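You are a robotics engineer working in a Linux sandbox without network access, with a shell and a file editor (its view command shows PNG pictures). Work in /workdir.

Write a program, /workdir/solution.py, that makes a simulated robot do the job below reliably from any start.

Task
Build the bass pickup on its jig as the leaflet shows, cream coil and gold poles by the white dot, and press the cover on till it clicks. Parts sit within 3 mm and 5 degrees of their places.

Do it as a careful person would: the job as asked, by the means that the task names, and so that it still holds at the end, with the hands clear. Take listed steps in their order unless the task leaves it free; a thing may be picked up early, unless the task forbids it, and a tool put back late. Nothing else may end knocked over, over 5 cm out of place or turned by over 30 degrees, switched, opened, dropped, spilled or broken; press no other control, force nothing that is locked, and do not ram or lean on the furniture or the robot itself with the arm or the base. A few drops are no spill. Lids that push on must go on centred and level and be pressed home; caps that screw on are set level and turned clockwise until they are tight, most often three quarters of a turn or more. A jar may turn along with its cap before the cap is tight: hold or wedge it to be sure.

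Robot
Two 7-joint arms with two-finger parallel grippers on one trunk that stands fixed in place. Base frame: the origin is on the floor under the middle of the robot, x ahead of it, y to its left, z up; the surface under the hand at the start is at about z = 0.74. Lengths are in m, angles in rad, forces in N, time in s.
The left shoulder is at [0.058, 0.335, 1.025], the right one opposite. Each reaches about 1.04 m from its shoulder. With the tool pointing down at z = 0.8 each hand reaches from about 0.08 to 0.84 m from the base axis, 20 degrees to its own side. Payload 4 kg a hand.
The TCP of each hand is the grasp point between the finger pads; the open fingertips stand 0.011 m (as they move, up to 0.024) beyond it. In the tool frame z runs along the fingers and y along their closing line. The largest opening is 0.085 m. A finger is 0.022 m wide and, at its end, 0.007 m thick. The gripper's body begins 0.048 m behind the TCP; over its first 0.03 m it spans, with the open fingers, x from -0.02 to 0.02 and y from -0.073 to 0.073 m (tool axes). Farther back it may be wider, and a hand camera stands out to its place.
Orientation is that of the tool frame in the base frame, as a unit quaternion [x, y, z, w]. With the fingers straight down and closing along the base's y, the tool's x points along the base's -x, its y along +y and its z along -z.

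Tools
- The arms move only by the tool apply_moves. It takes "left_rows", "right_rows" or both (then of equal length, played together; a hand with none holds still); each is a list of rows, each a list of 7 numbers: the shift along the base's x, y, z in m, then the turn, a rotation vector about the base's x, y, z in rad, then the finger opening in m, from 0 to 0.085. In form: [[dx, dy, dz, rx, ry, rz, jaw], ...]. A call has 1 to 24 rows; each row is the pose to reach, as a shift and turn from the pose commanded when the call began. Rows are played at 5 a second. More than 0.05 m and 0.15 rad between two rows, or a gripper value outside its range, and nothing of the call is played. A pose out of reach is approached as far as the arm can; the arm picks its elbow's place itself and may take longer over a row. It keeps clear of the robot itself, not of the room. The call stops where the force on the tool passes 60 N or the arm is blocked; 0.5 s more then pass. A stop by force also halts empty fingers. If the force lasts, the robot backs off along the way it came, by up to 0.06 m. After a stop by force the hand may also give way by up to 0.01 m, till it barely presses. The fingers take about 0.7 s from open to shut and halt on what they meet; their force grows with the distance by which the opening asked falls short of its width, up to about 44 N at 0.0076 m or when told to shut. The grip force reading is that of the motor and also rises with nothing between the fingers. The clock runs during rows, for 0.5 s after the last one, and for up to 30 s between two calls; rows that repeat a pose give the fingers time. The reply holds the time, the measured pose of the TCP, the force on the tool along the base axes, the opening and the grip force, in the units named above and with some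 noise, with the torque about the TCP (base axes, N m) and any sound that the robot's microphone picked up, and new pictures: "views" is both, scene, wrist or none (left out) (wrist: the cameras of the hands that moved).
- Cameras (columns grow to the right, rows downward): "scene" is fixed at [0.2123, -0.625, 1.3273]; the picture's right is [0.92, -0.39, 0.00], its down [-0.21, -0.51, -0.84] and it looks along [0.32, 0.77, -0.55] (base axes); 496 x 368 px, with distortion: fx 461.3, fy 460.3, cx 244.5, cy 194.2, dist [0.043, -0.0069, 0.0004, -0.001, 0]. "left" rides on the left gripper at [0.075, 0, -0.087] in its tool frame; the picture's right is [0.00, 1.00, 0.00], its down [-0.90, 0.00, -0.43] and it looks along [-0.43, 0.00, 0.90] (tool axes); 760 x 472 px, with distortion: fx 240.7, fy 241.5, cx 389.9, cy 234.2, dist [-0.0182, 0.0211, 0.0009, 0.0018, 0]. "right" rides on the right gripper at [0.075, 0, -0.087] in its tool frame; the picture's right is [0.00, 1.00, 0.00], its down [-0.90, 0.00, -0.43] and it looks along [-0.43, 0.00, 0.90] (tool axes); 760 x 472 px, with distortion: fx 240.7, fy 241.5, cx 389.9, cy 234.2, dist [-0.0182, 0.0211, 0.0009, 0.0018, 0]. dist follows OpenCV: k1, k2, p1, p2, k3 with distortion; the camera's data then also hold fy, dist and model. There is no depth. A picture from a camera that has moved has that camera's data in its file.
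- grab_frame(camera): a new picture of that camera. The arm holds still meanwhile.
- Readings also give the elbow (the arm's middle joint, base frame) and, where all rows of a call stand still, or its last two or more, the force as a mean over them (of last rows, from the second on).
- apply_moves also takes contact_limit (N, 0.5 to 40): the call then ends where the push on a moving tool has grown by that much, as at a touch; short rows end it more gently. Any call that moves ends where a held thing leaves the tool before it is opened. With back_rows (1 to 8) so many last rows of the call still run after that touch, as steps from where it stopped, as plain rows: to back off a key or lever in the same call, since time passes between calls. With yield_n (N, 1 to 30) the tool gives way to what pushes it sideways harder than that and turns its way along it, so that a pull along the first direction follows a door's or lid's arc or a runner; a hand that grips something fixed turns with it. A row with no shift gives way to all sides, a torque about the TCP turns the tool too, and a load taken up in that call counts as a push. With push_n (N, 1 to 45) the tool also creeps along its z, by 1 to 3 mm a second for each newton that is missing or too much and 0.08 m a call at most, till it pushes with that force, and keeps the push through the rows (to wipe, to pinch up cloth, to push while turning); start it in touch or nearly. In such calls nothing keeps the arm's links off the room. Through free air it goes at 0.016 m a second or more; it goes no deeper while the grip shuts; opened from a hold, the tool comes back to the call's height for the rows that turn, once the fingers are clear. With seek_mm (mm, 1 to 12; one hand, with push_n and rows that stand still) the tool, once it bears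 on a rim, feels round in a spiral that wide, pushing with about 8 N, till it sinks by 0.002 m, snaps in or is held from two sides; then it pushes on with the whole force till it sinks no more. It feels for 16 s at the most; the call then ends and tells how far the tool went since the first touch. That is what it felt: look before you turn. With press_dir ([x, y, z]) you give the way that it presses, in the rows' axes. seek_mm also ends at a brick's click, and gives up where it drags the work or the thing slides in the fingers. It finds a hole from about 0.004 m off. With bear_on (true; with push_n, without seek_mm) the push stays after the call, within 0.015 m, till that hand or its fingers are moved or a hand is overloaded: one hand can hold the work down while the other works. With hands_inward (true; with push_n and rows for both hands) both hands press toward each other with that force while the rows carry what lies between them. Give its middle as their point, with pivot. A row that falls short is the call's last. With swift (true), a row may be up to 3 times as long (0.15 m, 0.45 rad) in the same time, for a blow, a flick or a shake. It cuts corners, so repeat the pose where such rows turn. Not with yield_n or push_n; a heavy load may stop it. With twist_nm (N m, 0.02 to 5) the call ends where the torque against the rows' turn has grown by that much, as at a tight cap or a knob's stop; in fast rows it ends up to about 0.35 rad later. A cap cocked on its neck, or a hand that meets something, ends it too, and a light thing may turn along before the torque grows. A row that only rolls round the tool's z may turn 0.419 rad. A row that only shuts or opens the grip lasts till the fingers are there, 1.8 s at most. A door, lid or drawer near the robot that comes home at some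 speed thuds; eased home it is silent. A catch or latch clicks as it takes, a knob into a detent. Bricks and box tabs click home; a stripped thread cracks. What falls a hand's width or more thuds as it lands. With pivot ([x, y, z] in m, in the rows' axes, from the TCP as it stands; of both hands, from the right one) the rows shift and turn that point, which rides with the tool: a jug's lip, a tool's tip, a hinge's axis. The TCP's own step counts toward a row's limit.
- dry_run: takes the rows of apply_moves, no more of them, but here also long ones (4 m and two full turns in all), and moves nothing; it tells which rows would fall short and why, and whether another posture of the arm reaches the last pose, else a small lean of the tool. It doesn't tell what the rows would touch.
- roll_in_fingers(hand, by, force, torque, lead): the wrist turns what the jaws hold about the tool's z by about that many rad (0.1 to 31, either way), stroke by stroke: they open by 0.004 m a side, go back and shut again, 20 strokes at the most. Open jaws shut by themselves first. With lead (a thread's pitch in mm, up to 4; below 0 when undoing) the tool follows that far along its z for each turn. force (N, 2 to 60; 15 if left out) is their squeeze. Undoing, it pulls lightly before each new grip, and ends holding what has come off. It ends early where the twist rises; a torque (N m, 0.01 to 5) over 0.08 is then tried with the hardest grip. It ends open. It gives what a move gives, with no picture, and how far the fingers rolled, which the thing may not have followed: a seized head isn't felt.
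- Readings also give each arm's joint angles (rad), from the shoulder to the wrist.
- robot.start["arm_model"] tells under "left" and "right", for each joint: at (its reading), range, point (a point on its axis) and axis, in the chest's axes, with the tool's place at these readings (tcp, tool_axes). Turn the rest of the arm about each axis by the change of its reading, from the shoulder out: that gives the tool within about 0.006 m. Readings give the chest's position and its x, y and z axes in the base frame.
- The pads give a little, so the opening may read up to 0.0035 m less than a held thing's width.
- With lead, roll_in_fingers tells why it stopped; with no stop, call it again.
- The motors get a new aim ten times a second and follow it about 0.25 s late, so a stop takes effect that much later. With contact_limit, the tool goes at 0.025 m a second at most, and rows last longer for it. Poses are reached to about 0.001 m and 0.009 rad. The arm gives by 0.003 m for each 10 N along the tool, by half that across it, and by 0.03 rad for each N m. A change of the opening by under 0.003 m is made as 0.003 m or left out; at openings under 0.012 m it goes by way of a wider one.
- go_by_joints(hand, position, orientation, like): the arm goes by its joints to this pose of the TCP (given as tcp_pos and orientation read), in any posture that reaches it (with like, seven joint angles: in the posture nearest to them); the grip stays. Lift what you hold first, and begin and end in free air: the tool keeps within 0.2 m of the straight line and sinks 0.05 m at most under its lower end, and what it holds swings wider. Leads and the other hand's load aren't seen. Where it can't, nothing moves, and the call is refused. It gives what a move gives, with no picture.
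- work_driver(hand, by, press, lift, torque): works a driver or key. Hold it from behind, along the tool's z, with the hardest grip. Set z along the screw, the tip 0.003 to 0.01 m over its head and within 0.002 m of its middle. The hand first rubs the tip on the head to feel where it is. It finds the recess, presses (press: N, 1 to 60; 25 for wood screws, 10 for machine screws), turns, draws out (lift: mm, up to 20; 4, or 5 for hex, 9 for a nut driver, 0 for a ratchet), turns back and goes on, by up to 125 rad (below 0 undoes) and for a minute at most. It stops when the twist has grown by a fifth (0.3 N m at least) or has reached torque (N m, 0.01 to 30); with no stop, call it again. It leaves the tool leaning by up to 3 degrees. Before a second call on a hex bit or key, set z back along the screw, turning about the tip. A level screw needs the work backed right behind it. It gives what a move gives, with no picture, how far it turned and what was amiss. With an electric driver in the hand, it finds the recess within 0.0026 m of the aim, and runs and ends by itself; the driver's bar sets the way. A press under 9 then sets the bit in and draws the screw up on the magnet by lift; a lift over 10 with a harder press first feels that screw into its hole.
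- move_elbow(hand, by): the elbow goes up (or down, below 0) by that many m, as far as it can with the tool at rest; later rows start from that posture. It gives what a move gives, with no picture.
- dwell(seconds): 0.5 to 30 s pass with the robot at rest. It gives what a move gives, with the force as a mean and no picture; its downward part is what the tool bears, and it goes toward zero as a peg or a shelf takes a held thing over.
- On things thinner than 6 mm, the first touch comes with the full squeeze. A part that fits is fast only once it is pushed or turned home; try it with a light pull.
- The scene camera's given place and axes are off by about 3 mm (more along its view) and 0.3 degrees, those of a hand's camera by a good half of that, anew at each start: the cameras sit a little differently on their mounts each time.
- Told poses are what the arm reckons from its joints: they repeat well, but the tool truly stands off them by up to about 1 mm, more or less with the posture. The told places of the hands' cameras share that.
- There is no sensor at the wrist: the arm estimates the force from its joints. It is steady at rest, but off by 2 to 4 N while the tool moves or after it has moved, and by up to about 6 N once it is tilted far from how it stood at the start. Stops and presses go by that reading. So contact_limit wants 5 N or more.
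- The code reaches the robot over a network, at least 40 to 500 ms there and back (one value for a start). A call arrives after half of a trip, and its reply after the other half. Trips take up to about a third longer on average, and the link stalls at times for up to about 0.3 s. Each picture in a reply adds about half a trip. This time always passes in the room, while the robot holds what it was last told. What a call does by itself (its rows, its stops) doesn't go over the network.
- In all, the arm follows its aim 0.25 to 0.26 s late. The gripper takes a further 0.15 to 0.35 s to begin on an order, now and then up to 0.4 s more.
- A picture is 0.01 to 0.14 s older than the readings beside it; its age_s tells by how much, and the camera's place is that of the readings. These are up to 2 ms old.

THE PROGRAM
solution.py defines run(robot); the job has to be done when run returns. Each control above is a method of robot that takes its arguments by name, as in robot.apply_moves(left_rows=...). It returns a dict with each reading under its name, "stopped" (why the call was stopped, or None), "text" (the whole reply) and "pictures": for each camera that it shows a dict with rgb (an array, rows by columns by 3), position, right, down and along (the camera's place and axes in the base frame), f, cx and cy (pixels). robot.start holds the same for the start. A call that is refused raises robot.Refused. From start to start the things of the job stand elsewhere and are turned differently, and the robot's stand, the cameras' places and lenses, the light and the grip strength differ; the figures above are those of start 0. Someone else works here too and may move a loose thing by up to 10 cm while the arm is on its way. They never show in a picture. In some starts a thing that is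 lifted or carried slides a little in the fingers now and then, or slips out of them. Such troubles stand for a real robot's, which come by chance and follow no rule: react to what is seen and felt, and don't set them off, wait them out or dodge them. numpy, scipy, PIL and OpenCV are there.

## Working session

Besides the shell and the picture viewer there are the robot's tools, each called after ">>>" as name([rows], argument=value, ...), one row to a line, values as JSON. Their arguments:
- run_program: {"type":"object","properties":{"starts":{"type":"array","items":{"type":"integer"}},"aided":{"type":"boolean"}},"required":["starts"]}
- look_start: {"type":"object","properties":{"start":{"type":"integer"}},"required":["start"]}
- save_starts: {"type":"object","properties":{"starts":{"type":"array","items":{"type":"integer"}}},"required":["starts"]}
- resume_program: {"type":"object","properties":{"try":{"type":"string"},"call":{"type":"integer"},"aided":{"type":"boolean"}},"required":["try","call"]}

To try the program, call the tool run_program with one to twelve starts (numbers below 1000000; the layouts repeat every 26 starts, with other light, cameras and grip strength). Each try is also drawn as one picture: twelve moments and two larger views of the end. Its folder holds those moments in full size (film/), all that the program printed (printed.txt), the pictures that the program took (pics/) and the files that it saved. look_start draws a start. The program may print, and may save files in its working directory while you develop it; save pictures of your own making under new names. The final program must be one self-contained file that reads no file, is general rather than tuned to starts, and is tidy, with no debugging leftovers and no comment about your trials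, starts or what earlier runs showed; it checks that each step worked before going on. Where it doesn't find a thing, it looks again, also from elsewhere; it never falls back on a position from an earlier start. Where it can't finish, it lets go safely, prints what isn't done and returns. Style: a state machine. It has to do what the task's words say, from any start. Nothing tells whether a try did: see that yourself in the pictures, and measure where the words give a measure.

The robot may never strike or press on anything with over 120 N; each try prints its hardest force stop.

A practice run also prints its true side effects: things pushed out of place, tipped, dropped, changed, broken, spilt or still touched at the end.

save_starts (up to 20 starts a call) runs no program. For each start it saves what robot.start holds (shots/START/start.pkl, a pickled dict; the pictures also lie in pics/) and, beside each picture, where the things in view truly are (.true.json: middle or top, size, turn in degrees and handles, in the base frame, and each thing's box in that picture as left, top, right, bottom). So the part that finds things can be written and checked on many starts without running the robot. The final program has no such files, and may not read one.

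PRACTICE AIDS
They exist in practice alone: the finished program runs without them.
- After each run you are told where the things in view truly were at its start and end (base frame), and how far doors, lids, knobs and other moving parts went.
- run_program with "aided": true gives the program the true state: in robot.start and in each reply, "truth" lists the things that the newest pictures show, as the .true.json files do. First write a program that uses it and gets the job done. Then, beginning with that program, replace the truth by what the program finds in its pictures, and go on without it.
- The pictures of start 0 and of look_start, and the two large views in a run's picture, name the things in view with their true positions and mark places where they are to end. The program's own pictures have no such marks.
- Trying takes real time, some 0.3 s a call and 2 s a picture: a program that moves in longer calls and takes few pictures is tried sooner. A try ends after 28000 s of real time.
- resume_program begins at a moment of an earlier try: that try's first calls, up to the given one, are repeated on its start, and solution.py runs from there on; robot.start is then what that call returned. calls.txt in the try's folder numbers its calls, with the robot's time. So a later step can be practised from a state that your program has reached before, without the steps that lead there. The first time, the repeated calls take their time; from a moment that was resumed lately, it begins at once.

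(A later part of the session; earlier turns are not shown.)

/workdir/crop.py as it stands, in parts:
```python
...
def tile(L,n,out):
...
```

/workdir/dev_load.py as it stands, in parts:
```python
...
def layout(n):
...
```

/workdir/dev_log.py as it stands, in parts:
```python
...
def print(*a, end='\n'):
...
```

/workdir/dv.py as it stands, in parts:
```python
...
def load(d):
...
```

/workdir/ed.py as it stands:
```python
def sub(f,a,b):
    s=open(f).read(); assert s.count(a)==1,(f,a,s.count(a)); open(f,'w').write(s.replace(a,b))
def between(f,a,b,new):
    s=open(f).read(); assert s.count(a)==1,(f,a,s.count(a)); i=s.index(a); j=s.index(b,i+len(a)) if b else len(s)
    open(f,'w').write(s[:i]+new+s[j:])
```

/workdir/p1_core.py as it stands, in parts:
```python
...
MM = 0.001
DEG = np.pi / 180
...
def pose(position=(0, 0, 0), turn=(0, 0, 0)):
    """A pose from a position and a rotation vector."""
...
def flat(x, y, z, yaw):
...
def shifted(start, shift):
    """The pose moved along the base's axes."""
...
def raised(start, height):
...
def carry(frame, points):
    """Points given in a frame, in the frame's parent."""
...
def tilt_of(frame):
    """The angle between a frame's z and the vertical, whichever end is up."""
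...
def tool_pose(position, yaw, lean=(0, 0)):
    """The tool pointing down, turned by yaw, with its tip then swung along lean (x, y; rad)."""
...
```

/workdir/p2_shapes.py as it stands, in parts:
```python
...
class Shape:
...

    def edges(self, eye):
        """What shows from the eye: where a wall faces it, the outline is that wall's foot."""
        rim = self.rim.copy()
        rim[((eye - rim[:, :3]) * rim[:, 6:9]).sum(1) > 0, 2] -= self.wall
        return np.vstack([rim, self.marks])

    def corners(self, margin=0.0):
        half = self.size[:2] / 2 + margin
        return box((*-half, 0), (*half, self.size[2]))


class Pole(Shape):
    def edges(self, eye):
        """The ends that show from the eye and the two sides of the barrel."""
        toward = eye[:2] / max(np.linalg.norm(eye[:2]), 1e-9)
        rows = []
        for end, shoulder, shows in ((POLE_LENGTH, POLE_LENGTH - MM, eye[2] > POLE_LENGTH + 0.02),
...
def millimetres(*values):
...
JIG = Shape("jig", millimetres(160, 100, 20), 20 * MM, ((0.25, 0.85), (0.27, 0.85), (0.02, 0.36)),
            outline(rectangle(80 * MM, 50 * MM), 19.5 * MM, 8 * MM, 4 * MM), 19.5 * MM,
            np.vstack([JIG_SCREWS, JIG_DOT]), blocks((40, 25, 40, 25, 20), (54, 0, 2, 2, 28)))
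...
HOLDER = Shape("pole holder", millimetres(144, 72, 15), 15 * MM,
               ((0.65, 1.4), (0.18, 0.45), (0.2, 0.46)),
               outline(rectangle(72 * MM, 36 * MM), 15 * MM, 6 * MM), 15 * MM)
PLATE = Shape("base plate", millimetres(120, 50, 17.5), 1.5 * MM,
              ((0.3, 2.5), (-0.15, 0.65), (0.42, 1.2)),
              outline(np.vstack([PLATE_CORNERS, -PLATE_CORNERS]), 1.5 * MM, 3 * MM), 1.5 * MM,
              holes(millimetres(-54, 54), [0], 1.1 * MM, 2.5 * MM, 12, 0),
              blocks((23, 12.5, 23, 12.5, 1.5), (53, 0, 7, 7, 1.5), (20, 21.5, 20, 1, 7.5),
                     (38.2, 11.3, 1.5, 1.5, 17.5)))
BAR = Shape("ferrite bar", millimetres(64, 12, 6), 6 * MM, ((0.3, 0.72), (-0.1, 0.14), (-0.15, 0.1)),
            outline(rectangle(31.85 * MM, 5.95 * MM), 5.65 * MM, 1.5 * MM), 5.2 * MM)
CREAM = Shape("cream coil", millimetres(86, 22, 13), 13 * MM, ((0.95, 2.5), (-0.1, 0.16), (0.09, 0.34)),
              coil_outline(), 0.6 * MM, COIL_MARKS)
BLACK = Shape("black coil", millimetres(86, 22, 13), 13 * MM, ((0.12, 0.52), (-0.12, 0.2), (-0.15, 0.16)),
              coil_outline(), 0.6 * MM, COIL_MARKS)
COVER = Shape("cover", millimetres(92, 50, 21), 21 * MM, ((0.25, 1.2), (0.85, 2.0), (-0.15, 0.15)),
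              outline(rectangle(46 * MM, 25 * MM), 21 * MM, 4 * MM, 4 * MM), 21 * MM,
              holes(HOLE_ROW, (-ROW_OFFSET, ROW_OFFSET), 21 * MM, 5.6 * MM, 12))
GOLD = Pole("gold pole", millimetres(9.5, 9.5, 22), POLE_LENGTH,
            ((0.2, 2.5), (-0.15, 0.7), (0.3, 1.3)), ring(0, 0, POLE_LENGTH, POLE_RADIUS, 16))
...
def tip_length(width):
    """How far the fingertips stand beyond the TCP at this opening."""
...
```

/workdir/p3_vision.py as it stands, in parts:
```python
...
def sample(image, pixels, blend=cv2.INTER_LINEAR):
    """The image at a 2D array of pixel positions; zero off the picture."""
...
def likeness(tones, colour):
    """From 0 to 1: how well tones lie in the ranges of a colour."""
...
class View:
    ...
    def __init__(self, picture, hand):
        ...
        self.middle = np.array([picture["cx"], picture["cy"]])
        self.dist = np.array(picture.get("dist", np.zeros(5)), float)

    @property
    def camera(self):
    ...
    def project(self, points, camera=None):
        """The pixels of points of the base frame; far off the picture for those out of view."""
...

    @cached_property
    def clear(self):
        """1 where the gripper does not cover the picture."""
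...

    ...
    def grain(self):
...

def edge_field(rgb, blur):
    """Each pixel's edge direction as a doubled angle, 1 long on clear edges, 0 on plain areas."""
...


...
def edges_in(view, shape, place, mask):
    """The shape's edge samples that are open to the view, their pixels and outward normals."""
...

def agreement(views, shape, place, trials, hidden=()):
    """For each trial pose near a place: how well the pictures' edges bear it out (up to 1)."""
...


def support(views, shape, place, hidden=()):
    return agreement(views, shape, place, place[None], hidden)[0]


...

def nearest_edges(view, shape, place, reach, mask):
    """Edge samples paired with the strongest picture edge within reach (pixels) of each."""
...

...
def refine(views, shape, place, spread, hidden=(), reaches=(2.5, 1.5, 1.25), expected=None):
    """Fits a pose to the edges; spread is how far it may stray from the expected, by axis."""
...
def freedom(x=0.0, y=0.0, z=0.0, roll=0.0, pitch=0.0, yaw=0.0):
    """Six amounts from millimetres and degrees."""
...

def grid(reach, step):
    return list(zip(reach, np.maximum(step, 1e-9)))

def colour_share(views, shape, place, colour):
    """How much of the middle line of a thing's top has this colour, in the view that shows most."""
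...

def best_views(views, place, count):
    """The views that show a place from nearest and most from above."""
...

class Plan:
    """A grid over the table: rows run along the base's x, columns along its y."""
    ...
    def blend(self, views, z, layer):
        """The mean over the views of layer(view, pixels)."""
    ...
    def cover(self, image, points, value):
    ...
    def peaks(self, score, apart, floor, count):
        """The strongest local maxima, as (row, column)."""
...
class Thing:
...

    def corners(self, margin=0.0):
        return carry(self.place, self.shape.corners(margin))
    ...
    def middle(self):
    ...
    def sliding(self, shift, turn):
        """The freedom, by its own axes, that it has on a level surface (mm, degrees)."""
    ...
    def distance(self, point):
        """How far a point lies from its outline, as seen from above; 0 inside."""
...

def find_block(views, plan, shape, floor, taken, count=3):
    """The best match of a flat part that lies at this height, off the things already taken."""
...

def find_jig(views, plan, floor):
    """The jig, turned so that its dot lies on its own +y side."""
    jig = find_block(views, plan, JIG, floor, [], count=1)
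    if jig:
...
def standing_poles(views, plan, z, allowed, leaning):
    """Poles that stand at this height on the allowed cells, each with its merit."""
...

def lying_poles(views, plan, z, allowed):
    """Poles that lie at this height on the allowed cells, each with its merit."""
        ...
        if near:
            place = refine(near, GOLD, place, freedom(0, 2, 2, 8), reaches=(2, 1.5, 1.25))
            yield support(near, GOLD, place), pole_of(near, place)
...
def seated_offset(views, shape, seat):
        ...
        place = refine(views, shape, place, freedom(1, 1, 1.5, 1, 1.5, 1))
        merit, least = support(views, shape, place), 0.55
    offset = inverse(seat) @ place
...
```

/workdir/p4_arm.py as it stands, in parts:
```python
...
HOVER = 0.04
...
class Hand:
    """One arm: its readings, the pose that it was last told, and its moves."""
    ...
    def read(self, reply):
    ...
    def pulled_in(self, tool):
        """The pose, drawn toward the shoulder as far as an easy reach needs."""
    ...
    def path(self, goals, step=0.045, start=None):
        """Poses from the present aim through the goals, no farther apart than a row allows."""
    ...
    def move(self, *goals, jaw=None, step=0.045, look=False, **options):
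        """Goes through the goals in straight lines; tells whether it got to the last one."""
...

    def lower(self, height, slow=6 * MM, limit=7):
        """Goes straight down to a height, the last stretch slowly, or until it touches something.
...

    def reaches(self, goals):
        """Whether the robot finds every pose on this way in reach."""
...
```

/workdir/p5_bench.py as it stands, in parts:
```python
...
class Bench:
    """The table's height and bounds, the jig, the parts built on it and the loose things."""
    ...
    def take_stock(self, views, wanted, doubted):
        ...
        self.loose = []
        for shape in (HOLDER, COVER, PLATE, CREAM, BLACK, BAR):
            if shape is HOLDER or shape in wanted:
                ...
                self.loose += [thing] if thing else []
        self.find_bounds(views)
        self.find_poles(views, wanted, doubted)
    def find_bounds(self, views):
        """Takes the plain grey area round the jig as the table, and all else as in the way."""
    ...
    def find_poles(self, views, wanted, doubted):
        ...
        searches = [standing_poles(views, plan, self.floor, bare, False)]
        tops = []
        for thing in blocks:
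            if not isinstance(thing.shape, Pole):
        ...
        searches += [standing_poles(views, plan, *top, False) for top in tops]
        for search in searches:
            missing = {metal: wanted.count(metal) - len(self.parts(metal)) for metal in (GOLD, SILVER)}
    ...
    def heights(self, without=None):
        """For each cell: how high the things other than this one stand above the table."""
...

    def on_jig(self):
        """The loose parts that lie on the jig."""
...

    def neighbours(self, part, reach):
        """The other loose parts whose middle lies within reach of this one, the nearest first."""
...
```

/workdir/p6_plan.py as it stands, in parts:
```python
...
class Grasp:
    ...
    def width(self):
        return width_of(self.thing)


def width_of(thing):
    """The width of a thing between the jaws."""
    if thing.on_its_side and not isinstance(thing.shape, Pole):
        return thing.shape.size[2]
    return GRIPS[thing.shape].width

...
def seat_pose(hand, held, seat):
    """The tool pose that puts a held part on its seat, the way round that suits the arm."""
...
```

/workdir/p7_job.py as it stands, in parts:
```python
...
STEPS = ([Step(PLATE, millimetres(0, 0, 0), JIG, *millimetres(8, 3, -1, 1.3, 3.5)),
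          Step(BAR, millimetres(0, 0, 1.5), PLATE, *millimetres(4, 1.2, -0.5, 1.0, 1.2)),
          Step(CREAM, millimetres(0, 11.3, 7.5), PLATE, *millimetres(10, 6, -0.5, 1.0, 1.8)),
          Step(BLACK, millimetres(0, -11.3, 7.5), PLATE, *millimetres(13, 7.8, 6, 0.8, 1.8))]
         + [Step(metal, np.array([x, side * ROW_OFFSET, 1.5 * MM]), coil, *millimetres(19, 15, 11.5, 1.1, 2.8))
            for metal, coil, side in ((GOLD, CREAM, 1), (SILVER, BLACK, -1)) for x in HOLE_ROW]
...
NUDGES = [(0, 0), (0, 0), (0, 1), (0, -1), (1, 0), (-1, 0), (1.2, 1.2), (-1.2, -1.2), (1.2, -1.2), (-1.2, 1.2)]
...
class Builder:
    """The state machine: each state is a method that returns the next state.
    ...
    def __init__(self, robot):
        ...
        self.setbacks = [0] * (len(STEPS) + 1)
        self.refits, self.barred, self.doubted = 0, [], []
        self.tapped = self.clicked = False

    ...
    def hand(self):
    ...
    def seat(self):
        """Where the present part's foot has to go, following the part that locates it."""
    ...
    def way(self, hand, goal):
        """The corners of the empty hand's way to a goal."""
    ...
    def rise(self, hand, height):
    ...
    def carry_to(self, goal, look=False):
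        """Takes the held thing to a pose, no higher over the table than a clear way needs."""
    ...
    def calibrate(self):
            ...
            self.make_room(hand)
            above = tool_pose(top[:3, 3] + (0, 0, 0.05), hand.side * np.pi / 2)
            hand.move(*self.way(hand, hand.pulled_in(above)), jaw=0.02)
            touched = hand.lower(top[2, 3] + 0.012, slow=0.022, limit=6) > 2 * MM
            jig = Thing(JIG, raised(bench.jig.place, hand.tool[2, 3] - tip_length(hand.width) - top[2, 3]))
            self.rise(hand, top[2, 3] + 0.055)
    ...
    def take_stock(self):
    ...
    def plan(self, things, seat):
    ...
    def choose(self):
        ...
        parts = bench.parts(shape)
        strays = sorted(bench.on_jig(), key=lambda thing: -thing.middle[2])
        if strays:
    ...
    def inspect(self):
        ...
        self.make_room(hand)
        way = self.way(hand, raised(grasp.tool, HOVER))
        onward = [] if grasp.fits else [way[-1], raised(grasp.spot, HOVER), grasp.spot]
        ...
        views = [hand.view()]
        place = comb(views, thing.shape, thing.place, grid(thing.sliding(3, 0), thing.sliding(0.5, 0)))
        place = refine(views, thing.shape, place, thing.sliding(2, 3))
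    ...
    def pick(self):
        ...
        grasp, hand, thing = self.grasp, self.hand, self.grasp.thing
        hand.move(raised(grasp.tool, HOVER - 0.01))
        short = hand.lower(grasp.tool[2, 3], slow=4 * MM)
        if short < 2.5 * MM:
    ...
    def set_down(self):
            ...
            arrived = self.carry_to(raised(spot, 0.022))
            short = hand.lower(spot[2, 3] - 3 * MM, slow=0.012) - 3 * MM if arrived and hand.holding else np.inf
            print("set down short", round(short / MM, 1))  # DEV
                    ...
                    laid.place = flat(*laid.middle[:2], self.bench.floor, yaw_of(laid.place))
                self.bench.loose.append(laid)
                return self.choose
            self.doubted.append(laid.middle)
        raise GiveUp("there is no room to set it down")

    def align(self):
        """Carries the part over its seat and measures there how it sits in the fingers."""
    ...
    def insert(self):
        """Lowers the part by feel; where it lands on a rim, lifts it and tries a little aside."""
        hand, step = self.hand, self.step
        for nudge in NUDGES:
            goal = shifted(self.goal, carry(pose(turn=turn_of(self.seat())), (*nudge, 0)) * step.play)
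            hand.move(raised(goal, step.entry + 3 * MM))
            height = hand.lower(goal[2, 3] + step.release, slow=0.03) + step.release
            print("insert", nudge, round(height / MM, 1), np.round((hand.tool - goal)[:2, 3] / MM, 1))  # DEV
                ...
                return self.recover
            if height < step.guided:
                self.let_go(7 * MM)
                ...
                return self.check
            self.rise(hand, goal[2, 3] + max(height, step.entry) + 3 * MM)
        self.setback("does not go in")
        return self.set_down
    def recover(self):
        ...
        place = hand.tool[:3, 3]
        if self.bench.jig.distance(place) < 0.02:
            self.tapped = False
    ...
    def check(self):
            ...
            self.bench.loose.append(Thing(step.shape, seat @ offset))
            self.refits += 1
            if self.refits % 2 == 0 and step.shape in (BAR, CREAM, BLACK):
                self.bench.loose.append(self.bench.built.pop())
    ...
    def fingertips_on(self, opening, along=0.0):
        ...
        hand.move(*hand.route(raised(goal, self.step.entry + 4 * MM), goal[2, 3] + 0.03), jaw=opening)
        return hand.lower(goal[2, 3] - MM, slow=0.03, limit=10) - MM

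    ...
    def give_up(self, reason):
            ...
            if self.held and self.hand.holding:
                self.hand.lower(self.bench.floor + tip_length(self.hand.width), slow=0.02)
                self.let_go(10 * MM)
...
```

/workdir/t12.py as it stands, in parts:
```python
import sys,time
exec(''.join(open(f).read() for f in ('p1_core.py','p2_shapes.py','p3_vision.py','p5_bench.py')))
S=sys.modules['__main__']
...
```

>>> run_program(starts=[10,11,12,13,14,15])

```text
start 10: the program ran to its end; ended at 475 s after 204 calls; force stops 0; side effects: none; picture: runs/017_start10/film.png
truly, at the start (base frame, m): brass base plate middle [0.439, 0.037, 0.749], turned -148.0 degrees; ferrite bar middle [0.729, 0.075, 0.743], turned 97.0 degrees; cream coil middle [0.589, 0.042, 0.746], turned 137.0 degrees; black coil middle [0.678, 0.026, 0.746], turned 89.0 degrees; gold pole piece middle [0.476, -0.137, 0.751], turned -43.0 degrees; gold pole piece middle [0.695, -0.23, 0.751], turned 25.0 degrees; gold pole piece middle [0.475, -0.07, 0.751], turned -171.0 degrees; gold pole piece middle [0.755, -0.029, 0.751], turned 159.0 degrees; silver pole piece middle [0.755, -0.147, 0.751], turned -47.0 degrees; silver pole piece middle [0.605, 0.112, 0.751], turned -157.0 degrees; silver pole piece middle [0.446, -0.13, 0.751], turned 124.0 degrees; silver pole piece middle [0.723, -0.153, 0.751], turned -86.0 degrees; pickup cover middle [0.718, -0.332, 0.751], turned -71.0 degrees; pole holder middle [0.573, -0.28, 0.747], turned 0.0 degrees; switch tip middle [0.521, -0.649, 0.806], turned -90.0 degrees; knurled nut middle [0.521, -0.649, 0.791], turned -90.0 degrees
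truly, at the end (base frame, m): brass base plate middle [0.588, -0.114, 0.769], turned -90.0 degrees; cream coil middle [0.577, -0.115, 0.774], turned 90.0 degrees; black coil middle [0.6, -0.114, 0.774], turned 90.0 degrees; gold pole piece middle [0.578, -0.124, 0.773], turned -83.0 degrees; gold pole piece middle [0.578, -0.105, 0.773], turned 49.0 degrees; gold pole piece middle [0.578, -0.143, 0.773], turned -160.0 degrees; gold pole piece middle [0.577, -0.086, 0.773], turned -129.0 degrees; silver pole piece middle [0.6, -0.086, 0.773], turned -40.0 degrees; silver pole piece middle [0.6, -0.105, 0.773], turned -156.0 degrees; silver pole piece middle [0.6, -0.143, 0.773], turned 136.0 degrees; silver pole piece middle [0.599, -0.124, 0.773], turned -41.0 degrees; pickup cover middle [0.588, -0.114, 0.773], turned -90.0 degrees; switch tip middle [0.521, -0.649, 0.806], turned -90.0 degrees; knurled nut middle [0.521, -0.649, 0.791], turned -90.0 degrees; black knob middle [0.528, -0.699, 0.805], turned -90.0 degrees; knurled nut middle [0.528, -0.699, 0.791], turned -90.0 degrees
The pickup is built and its cover has clicked home. | setbacks: 0

start 11: the program ran to its end; ended at 475 s after 250 calls; force stops 0; side effects: none; picture: runs/017_start11/film.png
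truly, at the start (base frame, m): brass base plate middle [0.562, 0.125, 0.749], turned 36.0 degrees; ferrite bar middle [0.446, 0.036, 0.743], turned -49.0 degrees; cream coil middle [0.693, 0.087, 0.746], turned -133.0 degrees; black coil middle [0.769, 0.101, 0.746], turned -95.0 degrees; gold pole piece middle [0.57, 0.026, 0.751], turned -171.0 degrees; gold pole piece middle [0.512, 0.01, 0.751], turned -141.0 degrees; gold pole piece middle [0.701, -0.028, 0.751], turned -151.0 degrees; gold pole piece middle [0.729, -0.318, 0.751], turned -159.0 degrees; silver pole piece middle [0.504, -0.04, 0.751], turned 21.0 degrees; silver pole piece middle [0.756, 0.016, 0.751], turned -87.0 degrees; silver pole piece middle [0.481, -0.19, 0.751], turned -64.0 degrees; silver pole piece middle [0.731, -0.061, 0.751], turned 12.0 degrees; pickup cover middle [0.756, -0.217, 0.751], turned -111.0 degrees; pole holder middle [0.623, -0.23, 0.747], turned 0.0 degrees
truly, at the end (base frame, m): brass base plate middle [0.638, -0.065, 0.769], turned 90.0 degrees; cream coil middle [0.626, -0.065, 0.774], turned -90.0 degrees; black coil middle [0.649, -0.065, 0.774], turned -90.0 degrees; gold pole piece middle [0.626, -0.075, 0.773], turned 135.0 degrees; gold pole piece middle [0.626, -0.094, 0.773], turned -129.0 degrees; gold pole piece middle [0.626, -0.056, 0.773], turned -142.0 degrees; silver pole piece middle [0.649, -0.075, 0.773], turned 12.0 degrees; silver pole piece middle [0.65, -0.037, 0.773], turned -140.0 degrees; silver pole piece middle [0.649, -0.093, 0.773], turned -41.0 degrees; silver pole piece middle [0.649, -0.055, 0.773], turned 87.0 degrees; pickup cover middle [0.638, -0.065, 0.773], turned -90.0 degrees; switch tip middle [0.571, -0.599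, 0.806], turned -90.0 degrees; knurled nut middle [0.571, -0.599, 0.791], turned -90.0 degrees; black knob middle [0.578, -0.649, 0.805], turned -90.0 degrees; knurled nut middle [0.578, -0.649, 0.791], turned -90.0 degrees; new panel middle [0.579, -0.655, 0.784], turned -82.0 degrees
The pickup is built and its cover has clicked home. | setbacks: 1

start 12: the program ran to its end; ended at 444 s after 225 calls; force stops 0; side effects: none; picture: runs/017_start12/film.png
truly, at the start (base frame, m): brass base plate middle [0.647, 0.296, 0.749], turned 159.0 degrees; ferrite bar middle [0.443, 0.203, 0.743], turned -82.0 degrees; cream coil middle [0.696, 0.185, 0.746], turned -33.0 degrees; black coil middle [0.572, 0.186, 0.746], turned -39.0 degrees; gold pole piece middle [0.457, 0.145, 0.751], turned 61.0 degrees; gold pole piece middle [0.764, 0.137, 0.751], turned 16.0 degrees; gold pole piece middle [0.416, -0.039, 0.751], turned -45.0 degrees; gold pole piece middle [0.674, -0.099, 0.751], turned -18.0 degrees; silver pole piece middle [0.708, -0.183, 0.751], turned -103.0 degrees; silver pole piece middle [0.367, 0.135, 0.751], turned -43.0 degrees; silver pole piece middle [0.417, 0.01, 0.751], turned 43.0 degrees; silver pole piece middle [0.421, -0.086, 0.751], turned -164.0 degrees; pickup cover middle [0.733, -0.038, 0.751], turned -91.0 degrees; pole holder middle [0.573, -0.13, 0.747], turned 0.0 degrees; pickup leaflet middle [0.884, 0.03, 0.873], turned -90.0 degrees; switch tip middle [0.521, -0.5, 0.806], turned -90.0 degrees
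truly, at the end (base frame, m): brass base plate middle [0.589, 0.035, 0.769], turned 90.0 degrees; cream coil middle [0.578, 0.035, 0.774], turned -90.0 degrees; black coil middle [0.6, 0.035, 0.774], turned -90.0 degrees; gold pole piece middle [0.578, 0.007, 0.773], turned 63.0 degrees; gold pole piece middle [0.577, 0.063, 0.773], turned -76.0 degrees; gold pole piece middle [0.578, 0.026, 0.773], turned -61.0 degrees; gold pole piece middle [0.578, 0.044, 0.773], turned -11.0 degrees; silver pole piece middle [0.6, 0.063, 0.773], turned -84.0 degrees; silver pole piece middle [0.6, 0.006, 0.773], turned -47.0 degrees; silver pole piece middle [0.6, 0.044, 0.773], turned 50.0 degrees; silver pole piece middle [0.6, 0.025, 0.773], turned -166.0 degrees; pickup cover middle [0.589, 0.035, 0.773], turned -90.0 degrees; switch tip middle [0.521, -0.5, 0.806], turned -90.0 degrees; knurled nut middle [0.521, -0.5, 0.791], turned -90.0 degrees; new panel middle [0.529, -0.555, 0.784], turned -82.0 degrees; black knob middle [0.537, -0.608, 0.805], turned -90.0 degrees
The pickup is built and its cover has clicked home. | setbacks: 0

start 13: the program ran to its end; ended at 471 s after 206 calls; force stops 0; side effects: none; picture: runs/017_start13/film.png
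truly, at the start (base frame, m): brass base plate middle [0.454, 0.295, 0.749], turned 38.0 degrees; ferrite bar middle [0.373, 0.048, 0.743], turned 76.0 degrees; cream coil middle [0.686, 0.203, 0.746], turned -111.0 degrees; black coil middle [0.599, 0.316, 0.746], turned 5.0 degrees; gold pole piece middle [0.414, -0.059, 0.751], turned 140.0 degrees; gold pole piece middle [0.523, 0.193, 0.751], turned -13.0 degrees; gold pole piece middle [0.664, 0.058, 0.751], turned -140.0 degrees; gold pole piece middle [0.703, 0.056, 0.751], turned 173.0 degrees; silver pole piece middle [0.644, -0.216, 0.751], turned -46.0 degrees; silver pole piece middle [0.713, 0.127, 0.751], turned 145.0 degrees; silver pole piece middle [0.637, 0.228, 0.751], turned -59.0 degrees; silver pole piece middle [0.8, -0.157, 0.751], turned -69.0 degrees; pickup cover middle [0.687, -0.017, 0.751], turned -62.0 degrees; pole holder middle [0.573, -0.13, 0.747], turned 0.0 degrees
truly, at the end (base frame, m): brass base plate middle [0.588, 0.036, 0.769], turned 90.0 degrees; cream coil middle [0.577, 0.036, 0.774], turned -90.0 degrees; black coil middle [0.6, 0.035, 0.774], turned -90.0 degrees; gold pole piece middle [0.577, 0.008, 0.773], turned 130.0 degrees; gold pole piece middle [0.577, 0.027, 0.773], turned -25.0 degrees; gold pole piece middle [0.577, 0.064, 0.773], turned 171.0 degrees; gold pole piece middle [0.577, 0.046, 0.773], turned 162.0 degrees; silver pole piece middle [0.6, 0.026, 0.773], turned -33.0 degrees; silver pole piece middle [0.6, 0.045, 0.773], turned 142.0 degrees; silver pole piece middle [0.6, 0.007, 0.773], turned -76.0 degrees; silver pole piece middle [0.6, 0.063, 0.773], turned 9.0 degrees; pickup cover middle [0.588, 0.036, 0.773], turned -90.0 degrees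; switch tip middle [0.521, -0.499, 0.806], turned -90.0 degrees; knurled nut middle [0.521, -0.499, 0.791], turned -90.0 degrees; new panel middle [0.529, -0.555, 0.784], turned -82.0 degrees; black knob middle [0.537, -0.608, 0.805], turned -90.0 degrees
The pickup is built and its cover has clicked home. | setbacks: 0

start 14: the program ran to its end; ended at 430 s after 216 calls; force stops 0; side effects: none; picture: runs/017_start14/film.png
truly, at the start (base frame, m): brass base plate middle [0.444, 0.065, 0.749], turned -65.0 degrees; ferrite bar middle [0.502, -0.075, 0.743], turned 80.0 degrees; cream coil middle [0.546, 0.127, 0.746], turned 108.0 degrees; black coil middle [0.706, 0.077, 0.746], turned -159.0 degrees; gold pole piece middle [0.568, 0.045, 0.751], turned 5.0 degrees; gold pole piece middle [0.734, -0.013, 0.751], turned 70.0 degrees; gold pole piece middle [0.716, -0.234, 0.751], turned -159.0 degrees; gold pole piece middle [0.416, -0.197, 0.751], turned -152.0 degrees; silver pole piece middle [0.451, -0.224, 0.751], turned 71.0 degrees; silver pole piece middle [0.464, -0.059, 0.751], turned -155.0 degrees; silver pole piece middle [0.68, -0.213, 0.751], turned -89.0 degrees; silver pole piece middle [0.454, -0.153, 0.751], turned 168.0 degrees; pickup cover middle [0.705, -0.131, 0.751], turned 145.0 degrees; pole holder middle [0.573, -0.23, 0.747], turned 0.0 degrees; switch tip middle [0.521, -0.599, 0.806], turned -90.0 degrees; knurled nut middle [0.521, -0.599, 0.791], turned -90.0 degrees
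truly, at the end (base frame, m): brass base plate middle [0.588, -0.065, 0.769], turned -90.0 degrees; ferrite bar middle [0.589, -0.065, 0.765], turned 90.0 degrees; cream coil middle [0.577, -0.064, 0.774], turned 90.0 degrees; black coil middle [0.6, -0.065, 0.774], turned -90.0 degrees; gold pole piece middle [0.577, -0.074, 0.773], turned 17.0 degrees; gold pole piece middle [0.577, -0.036, 0.773], turned 100.0 degrees; silver pole piece middle [0.599, -0.055, 0.773], turned -160.0 degrees; pickup cover middle [0.588, -0.065, 0.773], turned 90.0 degrees; switch tip middle [0.521, -0.599, 0.806], turned -90.0 degrees; knurled nut middle [0.521, -0.599, 0.791], turned -90.0 degrees; black knob middle [0.528, -0.649, 0.805], turned -90.0 degrees; knurled nut middle [0.528, -0.649, 0.791], turned -90.0 degrees; new panel middle [0.529, -0.655, 0.784], turned -82.0 degrees; black knob middle [0.537, -0.708, 0.805], turned -90.0 degrees; knurled nut middle [0.537, -0.708, 0.791], turned -90.0 degrees; guitar body middle [0.623, -0.568, 0.774], turned -90.0 degrees
The pickup is built and its cover has clicked home. | setbacks: 1

start 15: the program ran to its end; ended at 489 s after 246 calls; force stops 0; side effects: none; picture: runs/017_start15/film.png
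truly, at the start (base frame, m): brass base plate middle [0.6, 0.288, 0.749], turned -161.0 degrees; ferrite bar middle [0.765, 0.086, 0.743], turned -9.0 degrees; cream coil middle [0.723, 0.253, 0.746], turned -100.0 degrees; black coil middle [0.793, 0.347, 0.746], turned 84.0 degrees; gold pole piece middle [0.684, 0.187, 0.751], turned 84.0 degrees; gold pole piece middle [0.581, 0.056, 0.751], turned 82.0 degrees; gold pole piece middle [0.563, 0.193, 0.751], turned 14.0 degrees; gold pole piece middle [0.688, -0.17, 0.751], turned 156.0 degrees; silver pole piece middle [0.487, 0.039, 0.751], turned 66.0 degrees; silver pole piece middle [0.491, -0.026, 0.751], turned 53.0 degrees; silver pole piece middle [0.658, 0.199, 0.751], turned 84.0 degrees; silver pole piece middle [0.714, 0.183, 0.751], turned -24.0 degrees; pickup cover middle [0.767, -0.011, 0.751], turned 97.0 degrees; pole holder middle [0.623, -0.08, 0.747], turned 0.0 degrees; switch tip middle [0.571, -0.45, 0.806], turned -90.0 degrees; knurled nut middle [0.571, -0.45, 0.791], turned -90.0 degrees
truly, at the end (base frame, m): brass base plate middle [0.638, 0.085, 0.769], turned 90.0 degrees; cream coil middle [0.627, 0.085, 0.774], turned -90.0 degrees; black coil middle [0.649, 0.085, 0.774], turned 90.0 degrees; gold pole piece middle [0.626, 0.094, 0.773], turned 49.0 degrees; gold pole piece middle [0.626, 0.113, 0.773], turned -23.0 degrees; gold pole piece middle [0.627, 0.057, 0.773], turned -1.0 degrees; gold pole piece middle [0.627, 0.075, 0.773], turned 157.0 degrees; silver pole piece middle [0.649, 0.057, 0.773], turned 77.0 degrees; silver pole piece middle [0.649, 0.075, 0.773], turned 67.0 degrees; silver pole piece middle [0.649, 0.095, 0.773], turned 78.0 degrees; silver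 pole piece middle [0.649, 0.114, 0.773], turned -10.0 degrees; pickup cover middle [0.748, -0.007, 0.751], turned 97.0 degrees; switch tip middle [0.571, -0.45, 0.806], turned -90.0 degrees; knurled nut middle [0.571, -0.45, 0.791], turned -90.0 degrees; black knob middle [0.578, -0.499, 0.805], turned -90.0 degrees; knurled nut middle [0.578, -0.499, 0.791], turned -90.0 degrees
Stopped (the cover does not click home). Not done: pressing the cover home | setbacks: 1
```

```bash
cd /workdir && sed -i 's/s=re.sub(r. \\| ! press\[^|\]\*.,..,s)/s=re.sub(r" \\| ! press[^|]*","",s); s=re.sub(r" \\| ! press[^|]*","",s); s=re.sub(r"\\| ?! press[^|]*","",s)/' lg2.py && python lg2.py '017_*'
```

```text
##### runs/017_start10 picks 13 tries 13
##### runs/017_start11 picks 15 tries 25
== [1] v24 t=93.4 ferrite bar [446 36 743] right twist 93  open 26 cost 0.5 | insp [-0.9 0.3 0] 0.71 | pick -0.1 width 0.0119 | free [-0.8 -0.1 -1.1] 0.7 0.87 held [-0.1 0 0] [0 0 0.1] 0.85 | ins 1.6 [0.3 0.2] | ins 1.7 [-0.1 0.4] | ins (0, 1) 1.5 [0.1 0.2] | ! ins right False [] | ins (0, -1) 4.1 [0.6 0.4] | ins (1, 0) 1.6 [-0.5 -0.2] | ins (-1, 0) 1.3 [0 0.9] | ins (1.2, 1.2) 1.4 [0.2 -0.1] | ins (-1.2, -1.2) 3.8 [0.7 0.2] | ins (1.2, -1.2) 3.7 [0.2 0.3] | ! ins right False [] | ins (-1.2, 1.2) 3.8 [-0.2 0] | fer
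##### runs/017_start12 picks 14 tries 17
== [7] v49 t=249.0 gold pole [469 23 751] left twist 127  open 24 cost 0.4 | insp [0.5 0.7 0] 0.88 | goldness 0.98 | pick -0.5 width 0.0092 | ins 17.5 [0.4 0.2] | ins 16.9 [-0.1 0] | ins (0, 1) 11.5 [0.5 -0.1] | bright 0.72 seated [-0.2 -0.3 -0.3] [0 0 -0] 0.74
##### runs/017_start13 picks 13 tries 13
##### runs/017_start14 picks 13 tries 15
left bias [0 0.3 -0.2] 0.7402999999999967 | right bias [0 -0.3 0.2] 0.7402999999999967 | stock(16)  | insp [1.6 0.8 0] 0.04 | base plate: not where it was | stock(16)  | insp [-0.3 0.6 0] 0.87 | pick 0.2 width 0.0452 | free [-0.1 0.2 0.2] 0.3 0.88 held [-0.1 0.2 0] [0 0 0.3] 0.87 | ins 0.1 [0.5 0.1] | seated [-0.3 0 1.1] [-1 0 0.1] 0.87
== [12] v82 t=378.5 cover [706 -131 751] right twist 52  open 64 cost 1.0 | insp [-1.1 -0.3 0] 0.97 | pick -0.5 width 0.05 | free [-0.1 0.7 0.1] 0.1 0.89 held [-0.2 0.7 0] [0 0 -0.3] 0.89 | ins 19.3 [0.2 0] | ins 19.8 [0.5 0.2] | ins (0, 1) 2.0 [0 0.1] | seated [0.8 -0.2 0.9] [-0.6 0.4 0.1] 0.85 | press 15 0.8072000000000003 []| press 25 0.8057000000000002 ['snap']| seated [0.2 -0.2 0.6] [-1 0.5 0] 0.89 | The pickup is built and its cover has clicked home | 
##### runs/017_start15 picks 14 tries 12
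== [12] v70 t=390.2 cover [767 -11 751] left twist 114 lean [3 -26] open 64 fits False cost 13.9 [495 52 767] | insp [-0.8 0.9 0] 0.96 | pick 0.1 width 0.0499 | ! set_down left False ['row 5 (left hand): the held thing left the tool; '] | set down short inf | cover: slipped out of the fingers | seated [0.7 0.1 -0.8] [-0.9 -1.1 0] 0.7 | press 15 0.8037999999999992 [] | press 25 0.8035999999999992 [] | press 35 0.8031999999999991 [] | press 45 0.8029999999999992 []| seated [0.5 0.2 -1] [0.3 -0.5 0] 0.64 | press 15 0.
```

```bash
cd /workdir
python - <<'EOF'
from ed import *
between('p2_shapes.py','    def edges(self, eye):\n        """What shows','    def corners','''    def edges(self, eye):
        """What shows from the eye: the outline against the background, and the marks."""
        level = self.rim[:, 2].max(initial=0)
        facing = ((eye - self.rim[:, :3]) * self.rim[:, 6:9]).sum(1) > 0
        foot = self.rim[facing != (eye[2] < level - self.wall)]
        foot[:, 2] -= self.wall
        return np.vstack([self.rim[facing != (eye[2] > level)], foot] + [self.marks] * int(eye[2] > level))

    def body_points(self):
        """Points that show the shape's colour."""
        points = np.full((21, 3), self.face)
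        points[:, 0] = np.linspace(-0.36, 0.36, len(points)) * self.size[0]
        points[:, 1] = np.resize((-0.38, 0.38), len(points)) * self.size[1]
        return points

''')
between('p3_vision.py','def colour_share(','def best_views','''def colour_share(views, shape, place):
    """How much of a block's top has its colour, in the view where most has."""
    shares = [0.0]
    for view in views:
        pixels = view.project(carry(place, shape.body_points()))[None]
        shown = sample(view.clear, pixels)[0] > 0.99
        if shown.sum() > 5:
            shares.append(likeness(sample(view.tones, pixels)[0][shown], shape.colour).mean())
    return max(shares)


''')
between('p3_vision.py','def agreement(','def support','''def projected(view, trials, points):
    """The pixels of a thing's points, a row for each trial pose."""
    return view.project(points @ trials[:, :3, :3].transpose(0, 2, 1) + trials[:, None, :3, 3])


def agreement(views, shape, place, trials, blur=0.7):
    """For each trial pose near a place: how well the pictures' edges bear it out (up to 1)."""
    total, count = np.zeros(len(trials)), 0
    for view in views:
        edges, _, normals = edges_in(view, shape, place, view.clear)
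        if len(edges):
            doubled = np.column_stack([normals[:, 0] ** 2 - normals[:, 1] ** 2, 2 * normals.prod(1)])
            total += (sample(view.grain(blur), projected(view, trials, edges[:, :3])) * doubled).sum((1, 2))
            count += len(edges)
    return total / max(count, 20)


''')
between('p3_vision.py','def support(','def nearest_edges','''def support(views, shape, place):
    return agreement(views, shape, place, place[None])[0]


def varied(place, steps):
    """The place moved by each row of steps along and about its own axes."""
    moves = np.tile(np.eye(4), (len(steps), 1, 1))
    moves[:, :3, :3], moves[:, :3, 3] = Rotation.from_rotvec(steps[:, 3:]).as_matrix(), steps[:, :3]
    return place @ moves


def comb(views, shape, place, reach, step):
    """The best pose on a grid round a place, with a reach and a step for each of its own axes."""
    counts = np.round(reach / np.maximum(step, 1e-9))
    trials = varied(place, np.array(list(product(*(np.arange(-count, count + 1) for count in counts)))) * step)
    return trials[np.argmax(agreement(views, shape, place, trials))]


def home_in(views, shape, place):
    """The best pose in all six freedoms, by random trials that close in on colour and edges."""
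    draws = np.random.default_rng(0)
    mean, spread = np.zeros(6), np.diag(freedom(6, 4, 7, 12, 9, 5) ** 2)
    for blur in (2.5,) * 6 + (1.4,) * 5 + (0.7,) * 4:
        steps = draws.multivariate_normal(mean, spread, 400)
        trials = varied(place, steps)
        score = agreement(views, shape, varied(place, mean[None])[0], trials, blur) + 0.4 * np.mean(
            [likeness(sample(view.tones, projected(view, trials, shape.body_points())), shape.colour)
             for view in views], (0, 2))
        best = steps[np.argsort(score)[-40:]]
        mean, spread = best.mean(0), 0.25 * spread + 0.75 * np.cov(best.T)
    return refine(views, shape, varied(place, mean[None])[0], freedom(1.5, 1.5, 1.5, 3, 2, 1.5))


''')
between('p3_vision.py','def grid(reach, step):','def colour_share','')
between('p3_vision.py','    @cached_property\n    def grain','def edge_field','''    def grain(self, blur):
        if blur not in self.grains:
            self.grains[blur] = edge_field(self.rgb, blur)
        return self.grains[blur]


''')
sub('p3_vision.py','        self.dist = np.array(picture.get("dist", np.zeros(5)), float)\n','        self.dist = np.array(picture.get("dist", np.zeros(5)), float)\n        self.grains = {}\n')
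between('p3_vision.py','def find_block(','def find_jig','''def block_hints(views, plan, shape, level, taken, count):
    """Flat poses at this height where the block's colour fills its outline, each with a score."""
    tint = plan.blend(views, level + shape.face,
                      lambda view, pixels: likeness(sample(view.tones, pixels), shape.colour))[..., 0]
    for thing in taken:
        if thing.corners()[:, 2].max() > level + 5 * MM:
            for solid in thing.solids:
                plan.cover(tint, solid, 0) if solid[:, 2].max() > level + 5 * MM else None
    reach = int((shape.size[0] / 2 + 12 * MM) / plan.cell)
    x, y = np.mgrid[-reach:reach + 1, -reach:reach + 1] * plan.cell
    yaws, scores = np.arange(0, np.pi, 7.5 * DEG), []
    for yaw in yaws:
        outside = np.maximum(abs(x * np.cos(yaw) + y * np.sin(yaw)) - shape.size[0] / 2,
                             abs(y * np.cos(yaw) - x * np.sin(yaw)) - shape.size[1] / 2)
        inner, border = outside < 0, (outside > MM) & (outside < 8 * MM)
        scores.append(cv2.filter2D(tint, -1, inner / inner.sum() - border / border.sum(),
                                   borderType=cv2.BORDER_CONSTANT))
    best, turn = np.max(scores, 0), np.argmax(scores, 0)
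    return [(best[cell], flat(*plan.xy[cell], level, yaws[turn[cell]]))
            for cell in plan.peaks(best, 15 * MM, 0.15, count)]


def block_merit(views, shape, place):
    return support(views, shape, place) * (colour_share(views, shape, place) > 0.35)


def find_block(views, plan, shape, floor, taken, count=3):
    """The best match of a block that lies flat on the table, and its merit."""
    best, found = LEAST_MERIT, None
    for _, place in block_hints(views, plan, shape, floor, taken, 20):
        near = best_views(views, place, count)
        if near and best < SURE_MERIT:
            place = comb(near, shape, place, freedom(7.5, 4.5, yaw=7.5), freedom(1.5, 1.5, yaw=1.5))
            place = refine(near, shape, place, freedom(3, 3, yaw=3))
            if (merit := block_merit(near, shape, place)) > best:
                best, found = merit, Thing(shape, place)
    return best, found


def find_fallen(views, plan, shape, floor, taken):
    """The best match of a block that lies askew, on its side or on other things, and its merit."""
    hints = [hint for level in floor + millimetres(4, 13, 21, 28, 38)
             for hint in block_hints(views, plan, shape, level, taken, 4)]
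    best, found = LEAST_MERIT, None
    for _, start in sorted(hints, key=lambda hint: -hint[0])[:12]:
        near = best_views(views, start, 4)
        on_edge = start @ pose((0, shape.size[2] / 2, shape.size[1] / 2), (np.pi / 2, 0, 0))
        for place in [start] + [on_edge] * (shape is BAR):
            if len(near) > 1 and best < SURE_MERIT:
                thing = Thing(shape, home_in(near, shape, place))
                merit = block_merit(near, shape, thing.place)
                print("fallen", np.round(thing.middle / MM), round(tilt_of(thing.place) / DEG), round(merit, 2))  # DEV
                if merit > best and thing.corners()[:, 2].min() > floor - 3 * MM:
                    best, found = merit, thing
    return best, found


''')
sub('p3_vision.py','''        if thing.corners()[:, 2].max() > level + 5 * MM:
            for solid in thing.solids:
                plan.cover(tint, solid, 0) if solid[:, 2].max() > level + 5 * MM else None
''','''        if thing.place[2, 3] + thing.shape.face > level + 8 * MM:
            plan.cover(tint, thing.corners(), 0)
''')
sub('p3_vision.py','class Plan:','LEAST_MERIT, SURE_MERIT = 0.56, 0.72\n\n\nclass Plan:')
sub('p3_vision.py','jig = find_block(','_, jig = find_block(')
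s=open('p3_vision.py').read()
import re
s=re.sub(r'grid\((freedom\([^)]*\)), (freedom\([^)]*\))\)',r'\1, \2',s); open('p3_vision.py','w').write(s)
sub('p7_job.py','grid(thing.sliding(3, 0), thing.sliding(0.5, 0))','thing.sliding(3, 0), thing.sliding(0.5, 0)')
sub('p3_vision.py','merit, least = support(views, shape, place), 0.55','merit, least = block_merit(views, shape, place), 0.65')
sub('p3_vision.py','place = refine(near, GOLD, place, freedom(0, 2, 2, 8), reaches=(2, 1.5, 1.25))','place = refine(near, GOLD, place, freedom(slack / MM, 2, 2, 8), reaches=(2, 1.5, 1.25))')
sub('p3_vision.py','def lying_poles(views, plan, z, allowed):','def lying_poles(views, plan, z, allowed, slack=0.0):')
between('p5_bench.py','        for shape in (HOLDER, COVER','        self.find_bounds(views)','''        lost = []
        for shape in (HOLDER, COVER, PLATE, CREAM, BLACK, BAR):
            if shape is HOLDER or shape in wanted:
                merit, thing = find_block(views, self.coarse, shape, self.floor, self.things)
                if merit < SURE_MERIT and shape is not HOLDER:
                    lost.append((shape, merit, thing))
                elif thing:
                    self.loose.append(thing)
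        for shape, flat_merit, flat_thing in lost:
            merit, thing = find_fallen(views, self.coarse, shape, self.floor, self.things)
            thing = thing if merit > flat_merit + 0.08 * bool(flat_thing) else flat_thing
            self.loose += [thing] if thing else []
''')
between('p5_bench.py','        tops = []\n','        for search in searches:','''        tops, heights = [], self.heights()
        for thing in blocks:
            level, top = thing.place[2, 3] + thing.shape.face, np.zeros_like(bare)
            plan.cover(top, thing.corners(11 * MM if thing.shape is BAR else 0), 1)
            if thing.shape is BAR and thing in self.loose:
                searches.append(standing_poles(views, plan, level, top, True))
            top = top * (heights < level - self.floor + 4 * MM)
            if top.any() and not isinstance(thing.shape, Pole):
                tops.append((level, top))
        searches.append(lying_poles(views, plan, self.floor, bare))
        searches += [lying_poles(views, plan, *top, slack=1.5 * MM) for top in tops]
        searches += [standing_poles(views, plan, *top, False) for top in tops]
''')
# lower() takes a pose
between('p4_arm.py','    def lower(self, height','    def reaches','''    def lower(self, goal, slow=6 * MM, limit=7):
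        """Goes down to a pose, the last stretch slowly, or until it touches something.

        Gives how far above that pose it ended."""
        back = (self.aim - goal)[:3, 3]
        self.move(shifted(goal, back * min(1, slow / max(back[2], 1e-6))), goal,
                  step=(5 * MM, 1.2 * MM), contact_limit=limit)
        return self.tool[2, 3] - goal[2, 3]

''')
sub('p7_job.py',"""            above = tool_pose(top[:3, 3] + (0, 0, 0.05), hand.side * np.pi / 2)
            hand.move(*self.way(hand, hand.pulled_in(above)), jaw=0.02)
            touched = hand.lower(top[2, 3] + 0.012, slow=0.022, limit=6) > 2 * MM
""","""            above = hand.pulled_in(tool_pose(top[:3, 3] + (0, 0, 0.05), hand.side * np.pi / 2))
            hand.move(*self.way(hand, above), jaw=0.02)
            touched = hand.lower(raised(above, -0.038), slow=0.022, limit=6) > 2 * MM
""")
sub('p7_job.py',"""        hand.move(raised(grasp.tool, HOVER - 0.01))
        short = hand.lower(grasp.tool[2, 3], slow=4 * MM)""","""        hand.move(grasp.above(HOVER - 0.01))
        short = hand.lower(grasp.tool, slow=4 * MM)""")
sub('p7_job.py',"way = self.way(hand, raised(grasp.tool, HOVER))","way = self.way(hand, grasp.above(HOVER))")
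sub('p6_plan.py','''        return width_of(self.thing)
''','''        return width_of(self.thing)

    def above(self, height):
        """The pose from which the open fingers slide onto the thing."""
        across = self.tool[:3, 1]
        up = (0, 0, 1) - across * across[2]
        return shifted(self.tool, up * height / up[2])
''')
sub('p7_job.py',"hand.lower(spot[2, 3] - 3 * MM, slow=0.012)","hand.lower(raised(spot, -3 * MM), slow=0.012)")
sub('p7_job.py',"hand.lower(goal[2, 3] + step.release, slow=0.03)","hand.lower(raised(goal, step.release), slow=0.03)")
sub('p7_job.py',"hand.lower(goal[2, 3] - MM, slow=0.03, limit=10) - MM","hand.lower(raised(goal, -MM), slow=0.03, limit=10) - MM")
sub('p7_job.py',"self.hand.lower(self.bench.floor + tip_length(self.hand.width), slow=0.02)","self.hand.lower(raised(self.hand.aim, self.bench.floor - self.hand.aim[2, 3]), slow=0.06)")
sub('p7_job.py',"""        hand, step = self.hand, self.step
        for nudge in NUDGES:""","""        hand, step = self.hand, self.step
        rim = step.entry
        for nudge in NUDGES:""")
sub('p7_job.py',"hand.move(raised(goal, step.entry + 3 * MM))","hand.move(raised(goal, rim + 3 * MM))")
sub('p7_job.py',"if height < step.guided:","if height < step.guided + min(rim - step.entry, 3 * MM):")
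sub('p7_job.py',"            self.rise(hand, goal[2, 3] + max(height, step.entry) + 3 * MM)\n","            rim = max(rim, height)\n            self.rise(hand, goal[2, 3] + rim + 3 * MM)\n")
sub('p7_job.py',"millimetres(4, 1.2, -0.5, 1.0, 1.2)","millimetres(2.8, 1.4, -0.5, 1.0, 1.2)")
sub('p7_job.py',"""            self.refits += 1
            if self.refits % 2 == 0 and""","""            self.refits.append(step)
            if self.refits.count(step) % 2 == 0 and""")
sub('p7_job.py',"self.refits, self.barred, self.doubted = 0, [], []\n        return self.press","self.barred, self.doubted = [], []\n        return self.press")
sub('p7_job.py',"self.refits, self.barred, self.doubted = 0, [], []\n","self.refits, self.barred, self.doubted = [], [], []\n")
sub('p7_job.py',"""                self.bench.loose.append(laid)
                return self.choose
""","""                self.bench.loose.append(laid)
                if self.bench.built and self.bench.is_on_jig(grasp.thing) and not self.bench.strays():
                    self.bench.built.pop()
                    return self.check
                return self.choose
""")
sub('p7_job.py',"strays = sorted(bench.on_jig(), key=lambda thing: -thing.middle[2])","strays = bench.strays()")
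between('p5_bench.py','    def on_jig(self):','    def neighbours','''    def is_on_jig(self, thing):
        return self.jig.distance(thing.middle) == 0 and thing.middle[2] > self.floor + JIG.size[2] - 5 * MM

    def strays(self):
        """The loose parts that lie on the jig, the topmost first."""
        return sorted(filter(self.is_on_jig, self.loose), key=lambda thing: -thing.middle[2])

''')
sub('p7_job.py',"if self.bench.jig.distance(place) < 0.02:","if self.bench.jig.distance(place) < 0.01:")
EOF
cat > inj_drop.py <<'EOF'

import os as _os
_align = Builder.align
_rng = [None]; _done = []
_STEPS = eval(open('/workdir/inj_steps.txt').read()) if _os.path.exists('/workdir/inj_steps.txt') else __STEPS__
def _al(self):
    k = len(self.bench.built)
    if _rng[0] is None: _rng[0] = np.random.default_rng(int(abs(self.bench.jig.middle[1]) * 1e7 + self.hands[0].reply['time'] * 100) % 100000)
    if _done.count(k) < _STEPS.count(k):
        _done.append(k); r = _rng[0]; hand = self.hand
        goal = raised(seat_pose(hand, self.held, self.seat()), self.step.entry + 7 * MM)
        start = hand.aim; self._way = None
        mv = hand.move; got = []
        hand.move = lambda *g, **o: got.extend(g)
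        self.carry_to(goal); del hand.move
        poses = hand.path(got, 0.012)
        near = [i for i, p in enumerate(poses) if self.bench.jig.distance(p[:3, 3]) < 0.012 and np.linalg.norm((p - goal)[:2, 3]) > 0.004]
        i = int(r.choice(near)) if near else len(poses) // 2
        hand.move(got[0], poses[i], step=0.03)
        print('inject drop at', np.round((poses[i] - goal)[:3, 3] / MM))
        j = hand.jaw
        hand.move(*poses[i:i + 1], jaw=hand.width + 0.012)
        hand.move(jaw=j)
    return _align(self)
Builder.align = _al
EOF
sed -i 's/^_STEPS = .*/_STEPS = [0,1,2,3,4,9,12]/' inj_drop.py; ./mk.sh inj_drop.py
cat > t19.py <<'EOF'
from dv import *
import dv,io,contextlib
# stock on the first scan of each run against the truth; empty seats must be seen as empty
for d in sorted(glob.glob('runs/'+sys.argv[1])):
    n=int(d.split('start')[1]); V=load(d[5:]); last={w.hand.name:w.hand for w in V}
    S_=[v for v in V[:20] if v.tag=='prepare']
    for v in S_: v.hand=last[v.hand.name]
    b=Bench(); b.jig=Thing(JIG,V[-1].meta['jig'][1]); t=time.time()
    b.take_stock(S_,[s.shape for s in STEPS],[]); bad=[]
    T=[x for x in layout(n)]
    for th in b.loose:
        key={'base plate':'plate','cover':'cover'}.get(th.shape.name,th.shape.name)
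        e=min([np.linalg.norm(x[1]-th.middle) for x in T if key in x[0]] or [9])
        if e>3*MM: bad.append((th.shape.name,np.round(th.middle*1e3),round(e*1e3)))
    print(d,len(b.loose),bad,round(time.time()-t,1))
EOF
python t19.py '01[467]_*'
```

```text
runs/014_start0 14 [] 8.1
fallen [719. 193. 745.] 2 0.81
runs/014_start1 14 [('silver pole', array([629.,   1., 755.]), 3)] 14.6
runs/014_start17 14 [] 9.7
runs/014_start8 13 [('silver pole', array([319., -40., 751.]), 174)] 47.6
fallen [736. 134. 746.] 2 0.74
runs/016_start3 14 [] 11.3
runs/016_start4 14 [] 7.5
runs/016_start5 14 [] 7.5
runs/016_start6 14 [] 7.6
fallen [578.  79. 748.] 1 0.71
fallen [578.  79. 748.] 1 0.71
fallen [578.  79. 748.] 1 0.71
fallen [578.  79. 748.] 1 0.71
fallen [575.  79. 750.] 3 0.62
fallen [574.  82. 756.] 11 0.52
fallen [653.  53. 745.] 1 0.51
fallen [653.  53. 745.] 1 0.51
fallen [653.  53. 745.] 1 0.51
fallen [653.  53. 745.] 1 0.51
fallen [653.  53. 745.] 1 0.51
fallen [634.  34. 769.] 12 0.52
fallen [715. 135. 745.] 1 0.54
fallen [715. 135. 745.] 1 0.55
runs/016_start7 13 [] 21.0
runs/016_start9 14 [('cover', array([ 763., -208.,  750.]), 3)] 7.6
fallen [678.  27. 746.] 1 0.79
runs/017_start10 14 [] 11.8
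runs/017_start11 14 [] 7.9
runs/017_start12 14 [] 7.8
fallen [374.  48. 738.] 1 0.75
fallen [366.  52. 732.] 89 0.67
fallen [374.  48. 737.] 15 0.82
fallen [375.  47. 749.] 38 0.66
fallen [374.  48. 737.] 15 0.82
fallen [375.  48. 749.] 29 0.62
fallen [374.  48. 737.] 15 0.81
fallen [367.  48. 762.] 88 0.41
fallen [ 790. -360.  748.] 51 0.0
fallen [ 787. -361.  752.] 51 0.0
fallen [374.  48. 737.] 15 0.81
fallen [371.  50. 760.] 59 0.51
fallen [644. -15. 760.] 24 0.52
fallen [640. -12. 766.] 90 0.59
runs/017_start13 14 [] 13.6
runs/017_start14 14 [] 7.5
runs/017_start15 14 [] 7.8
```

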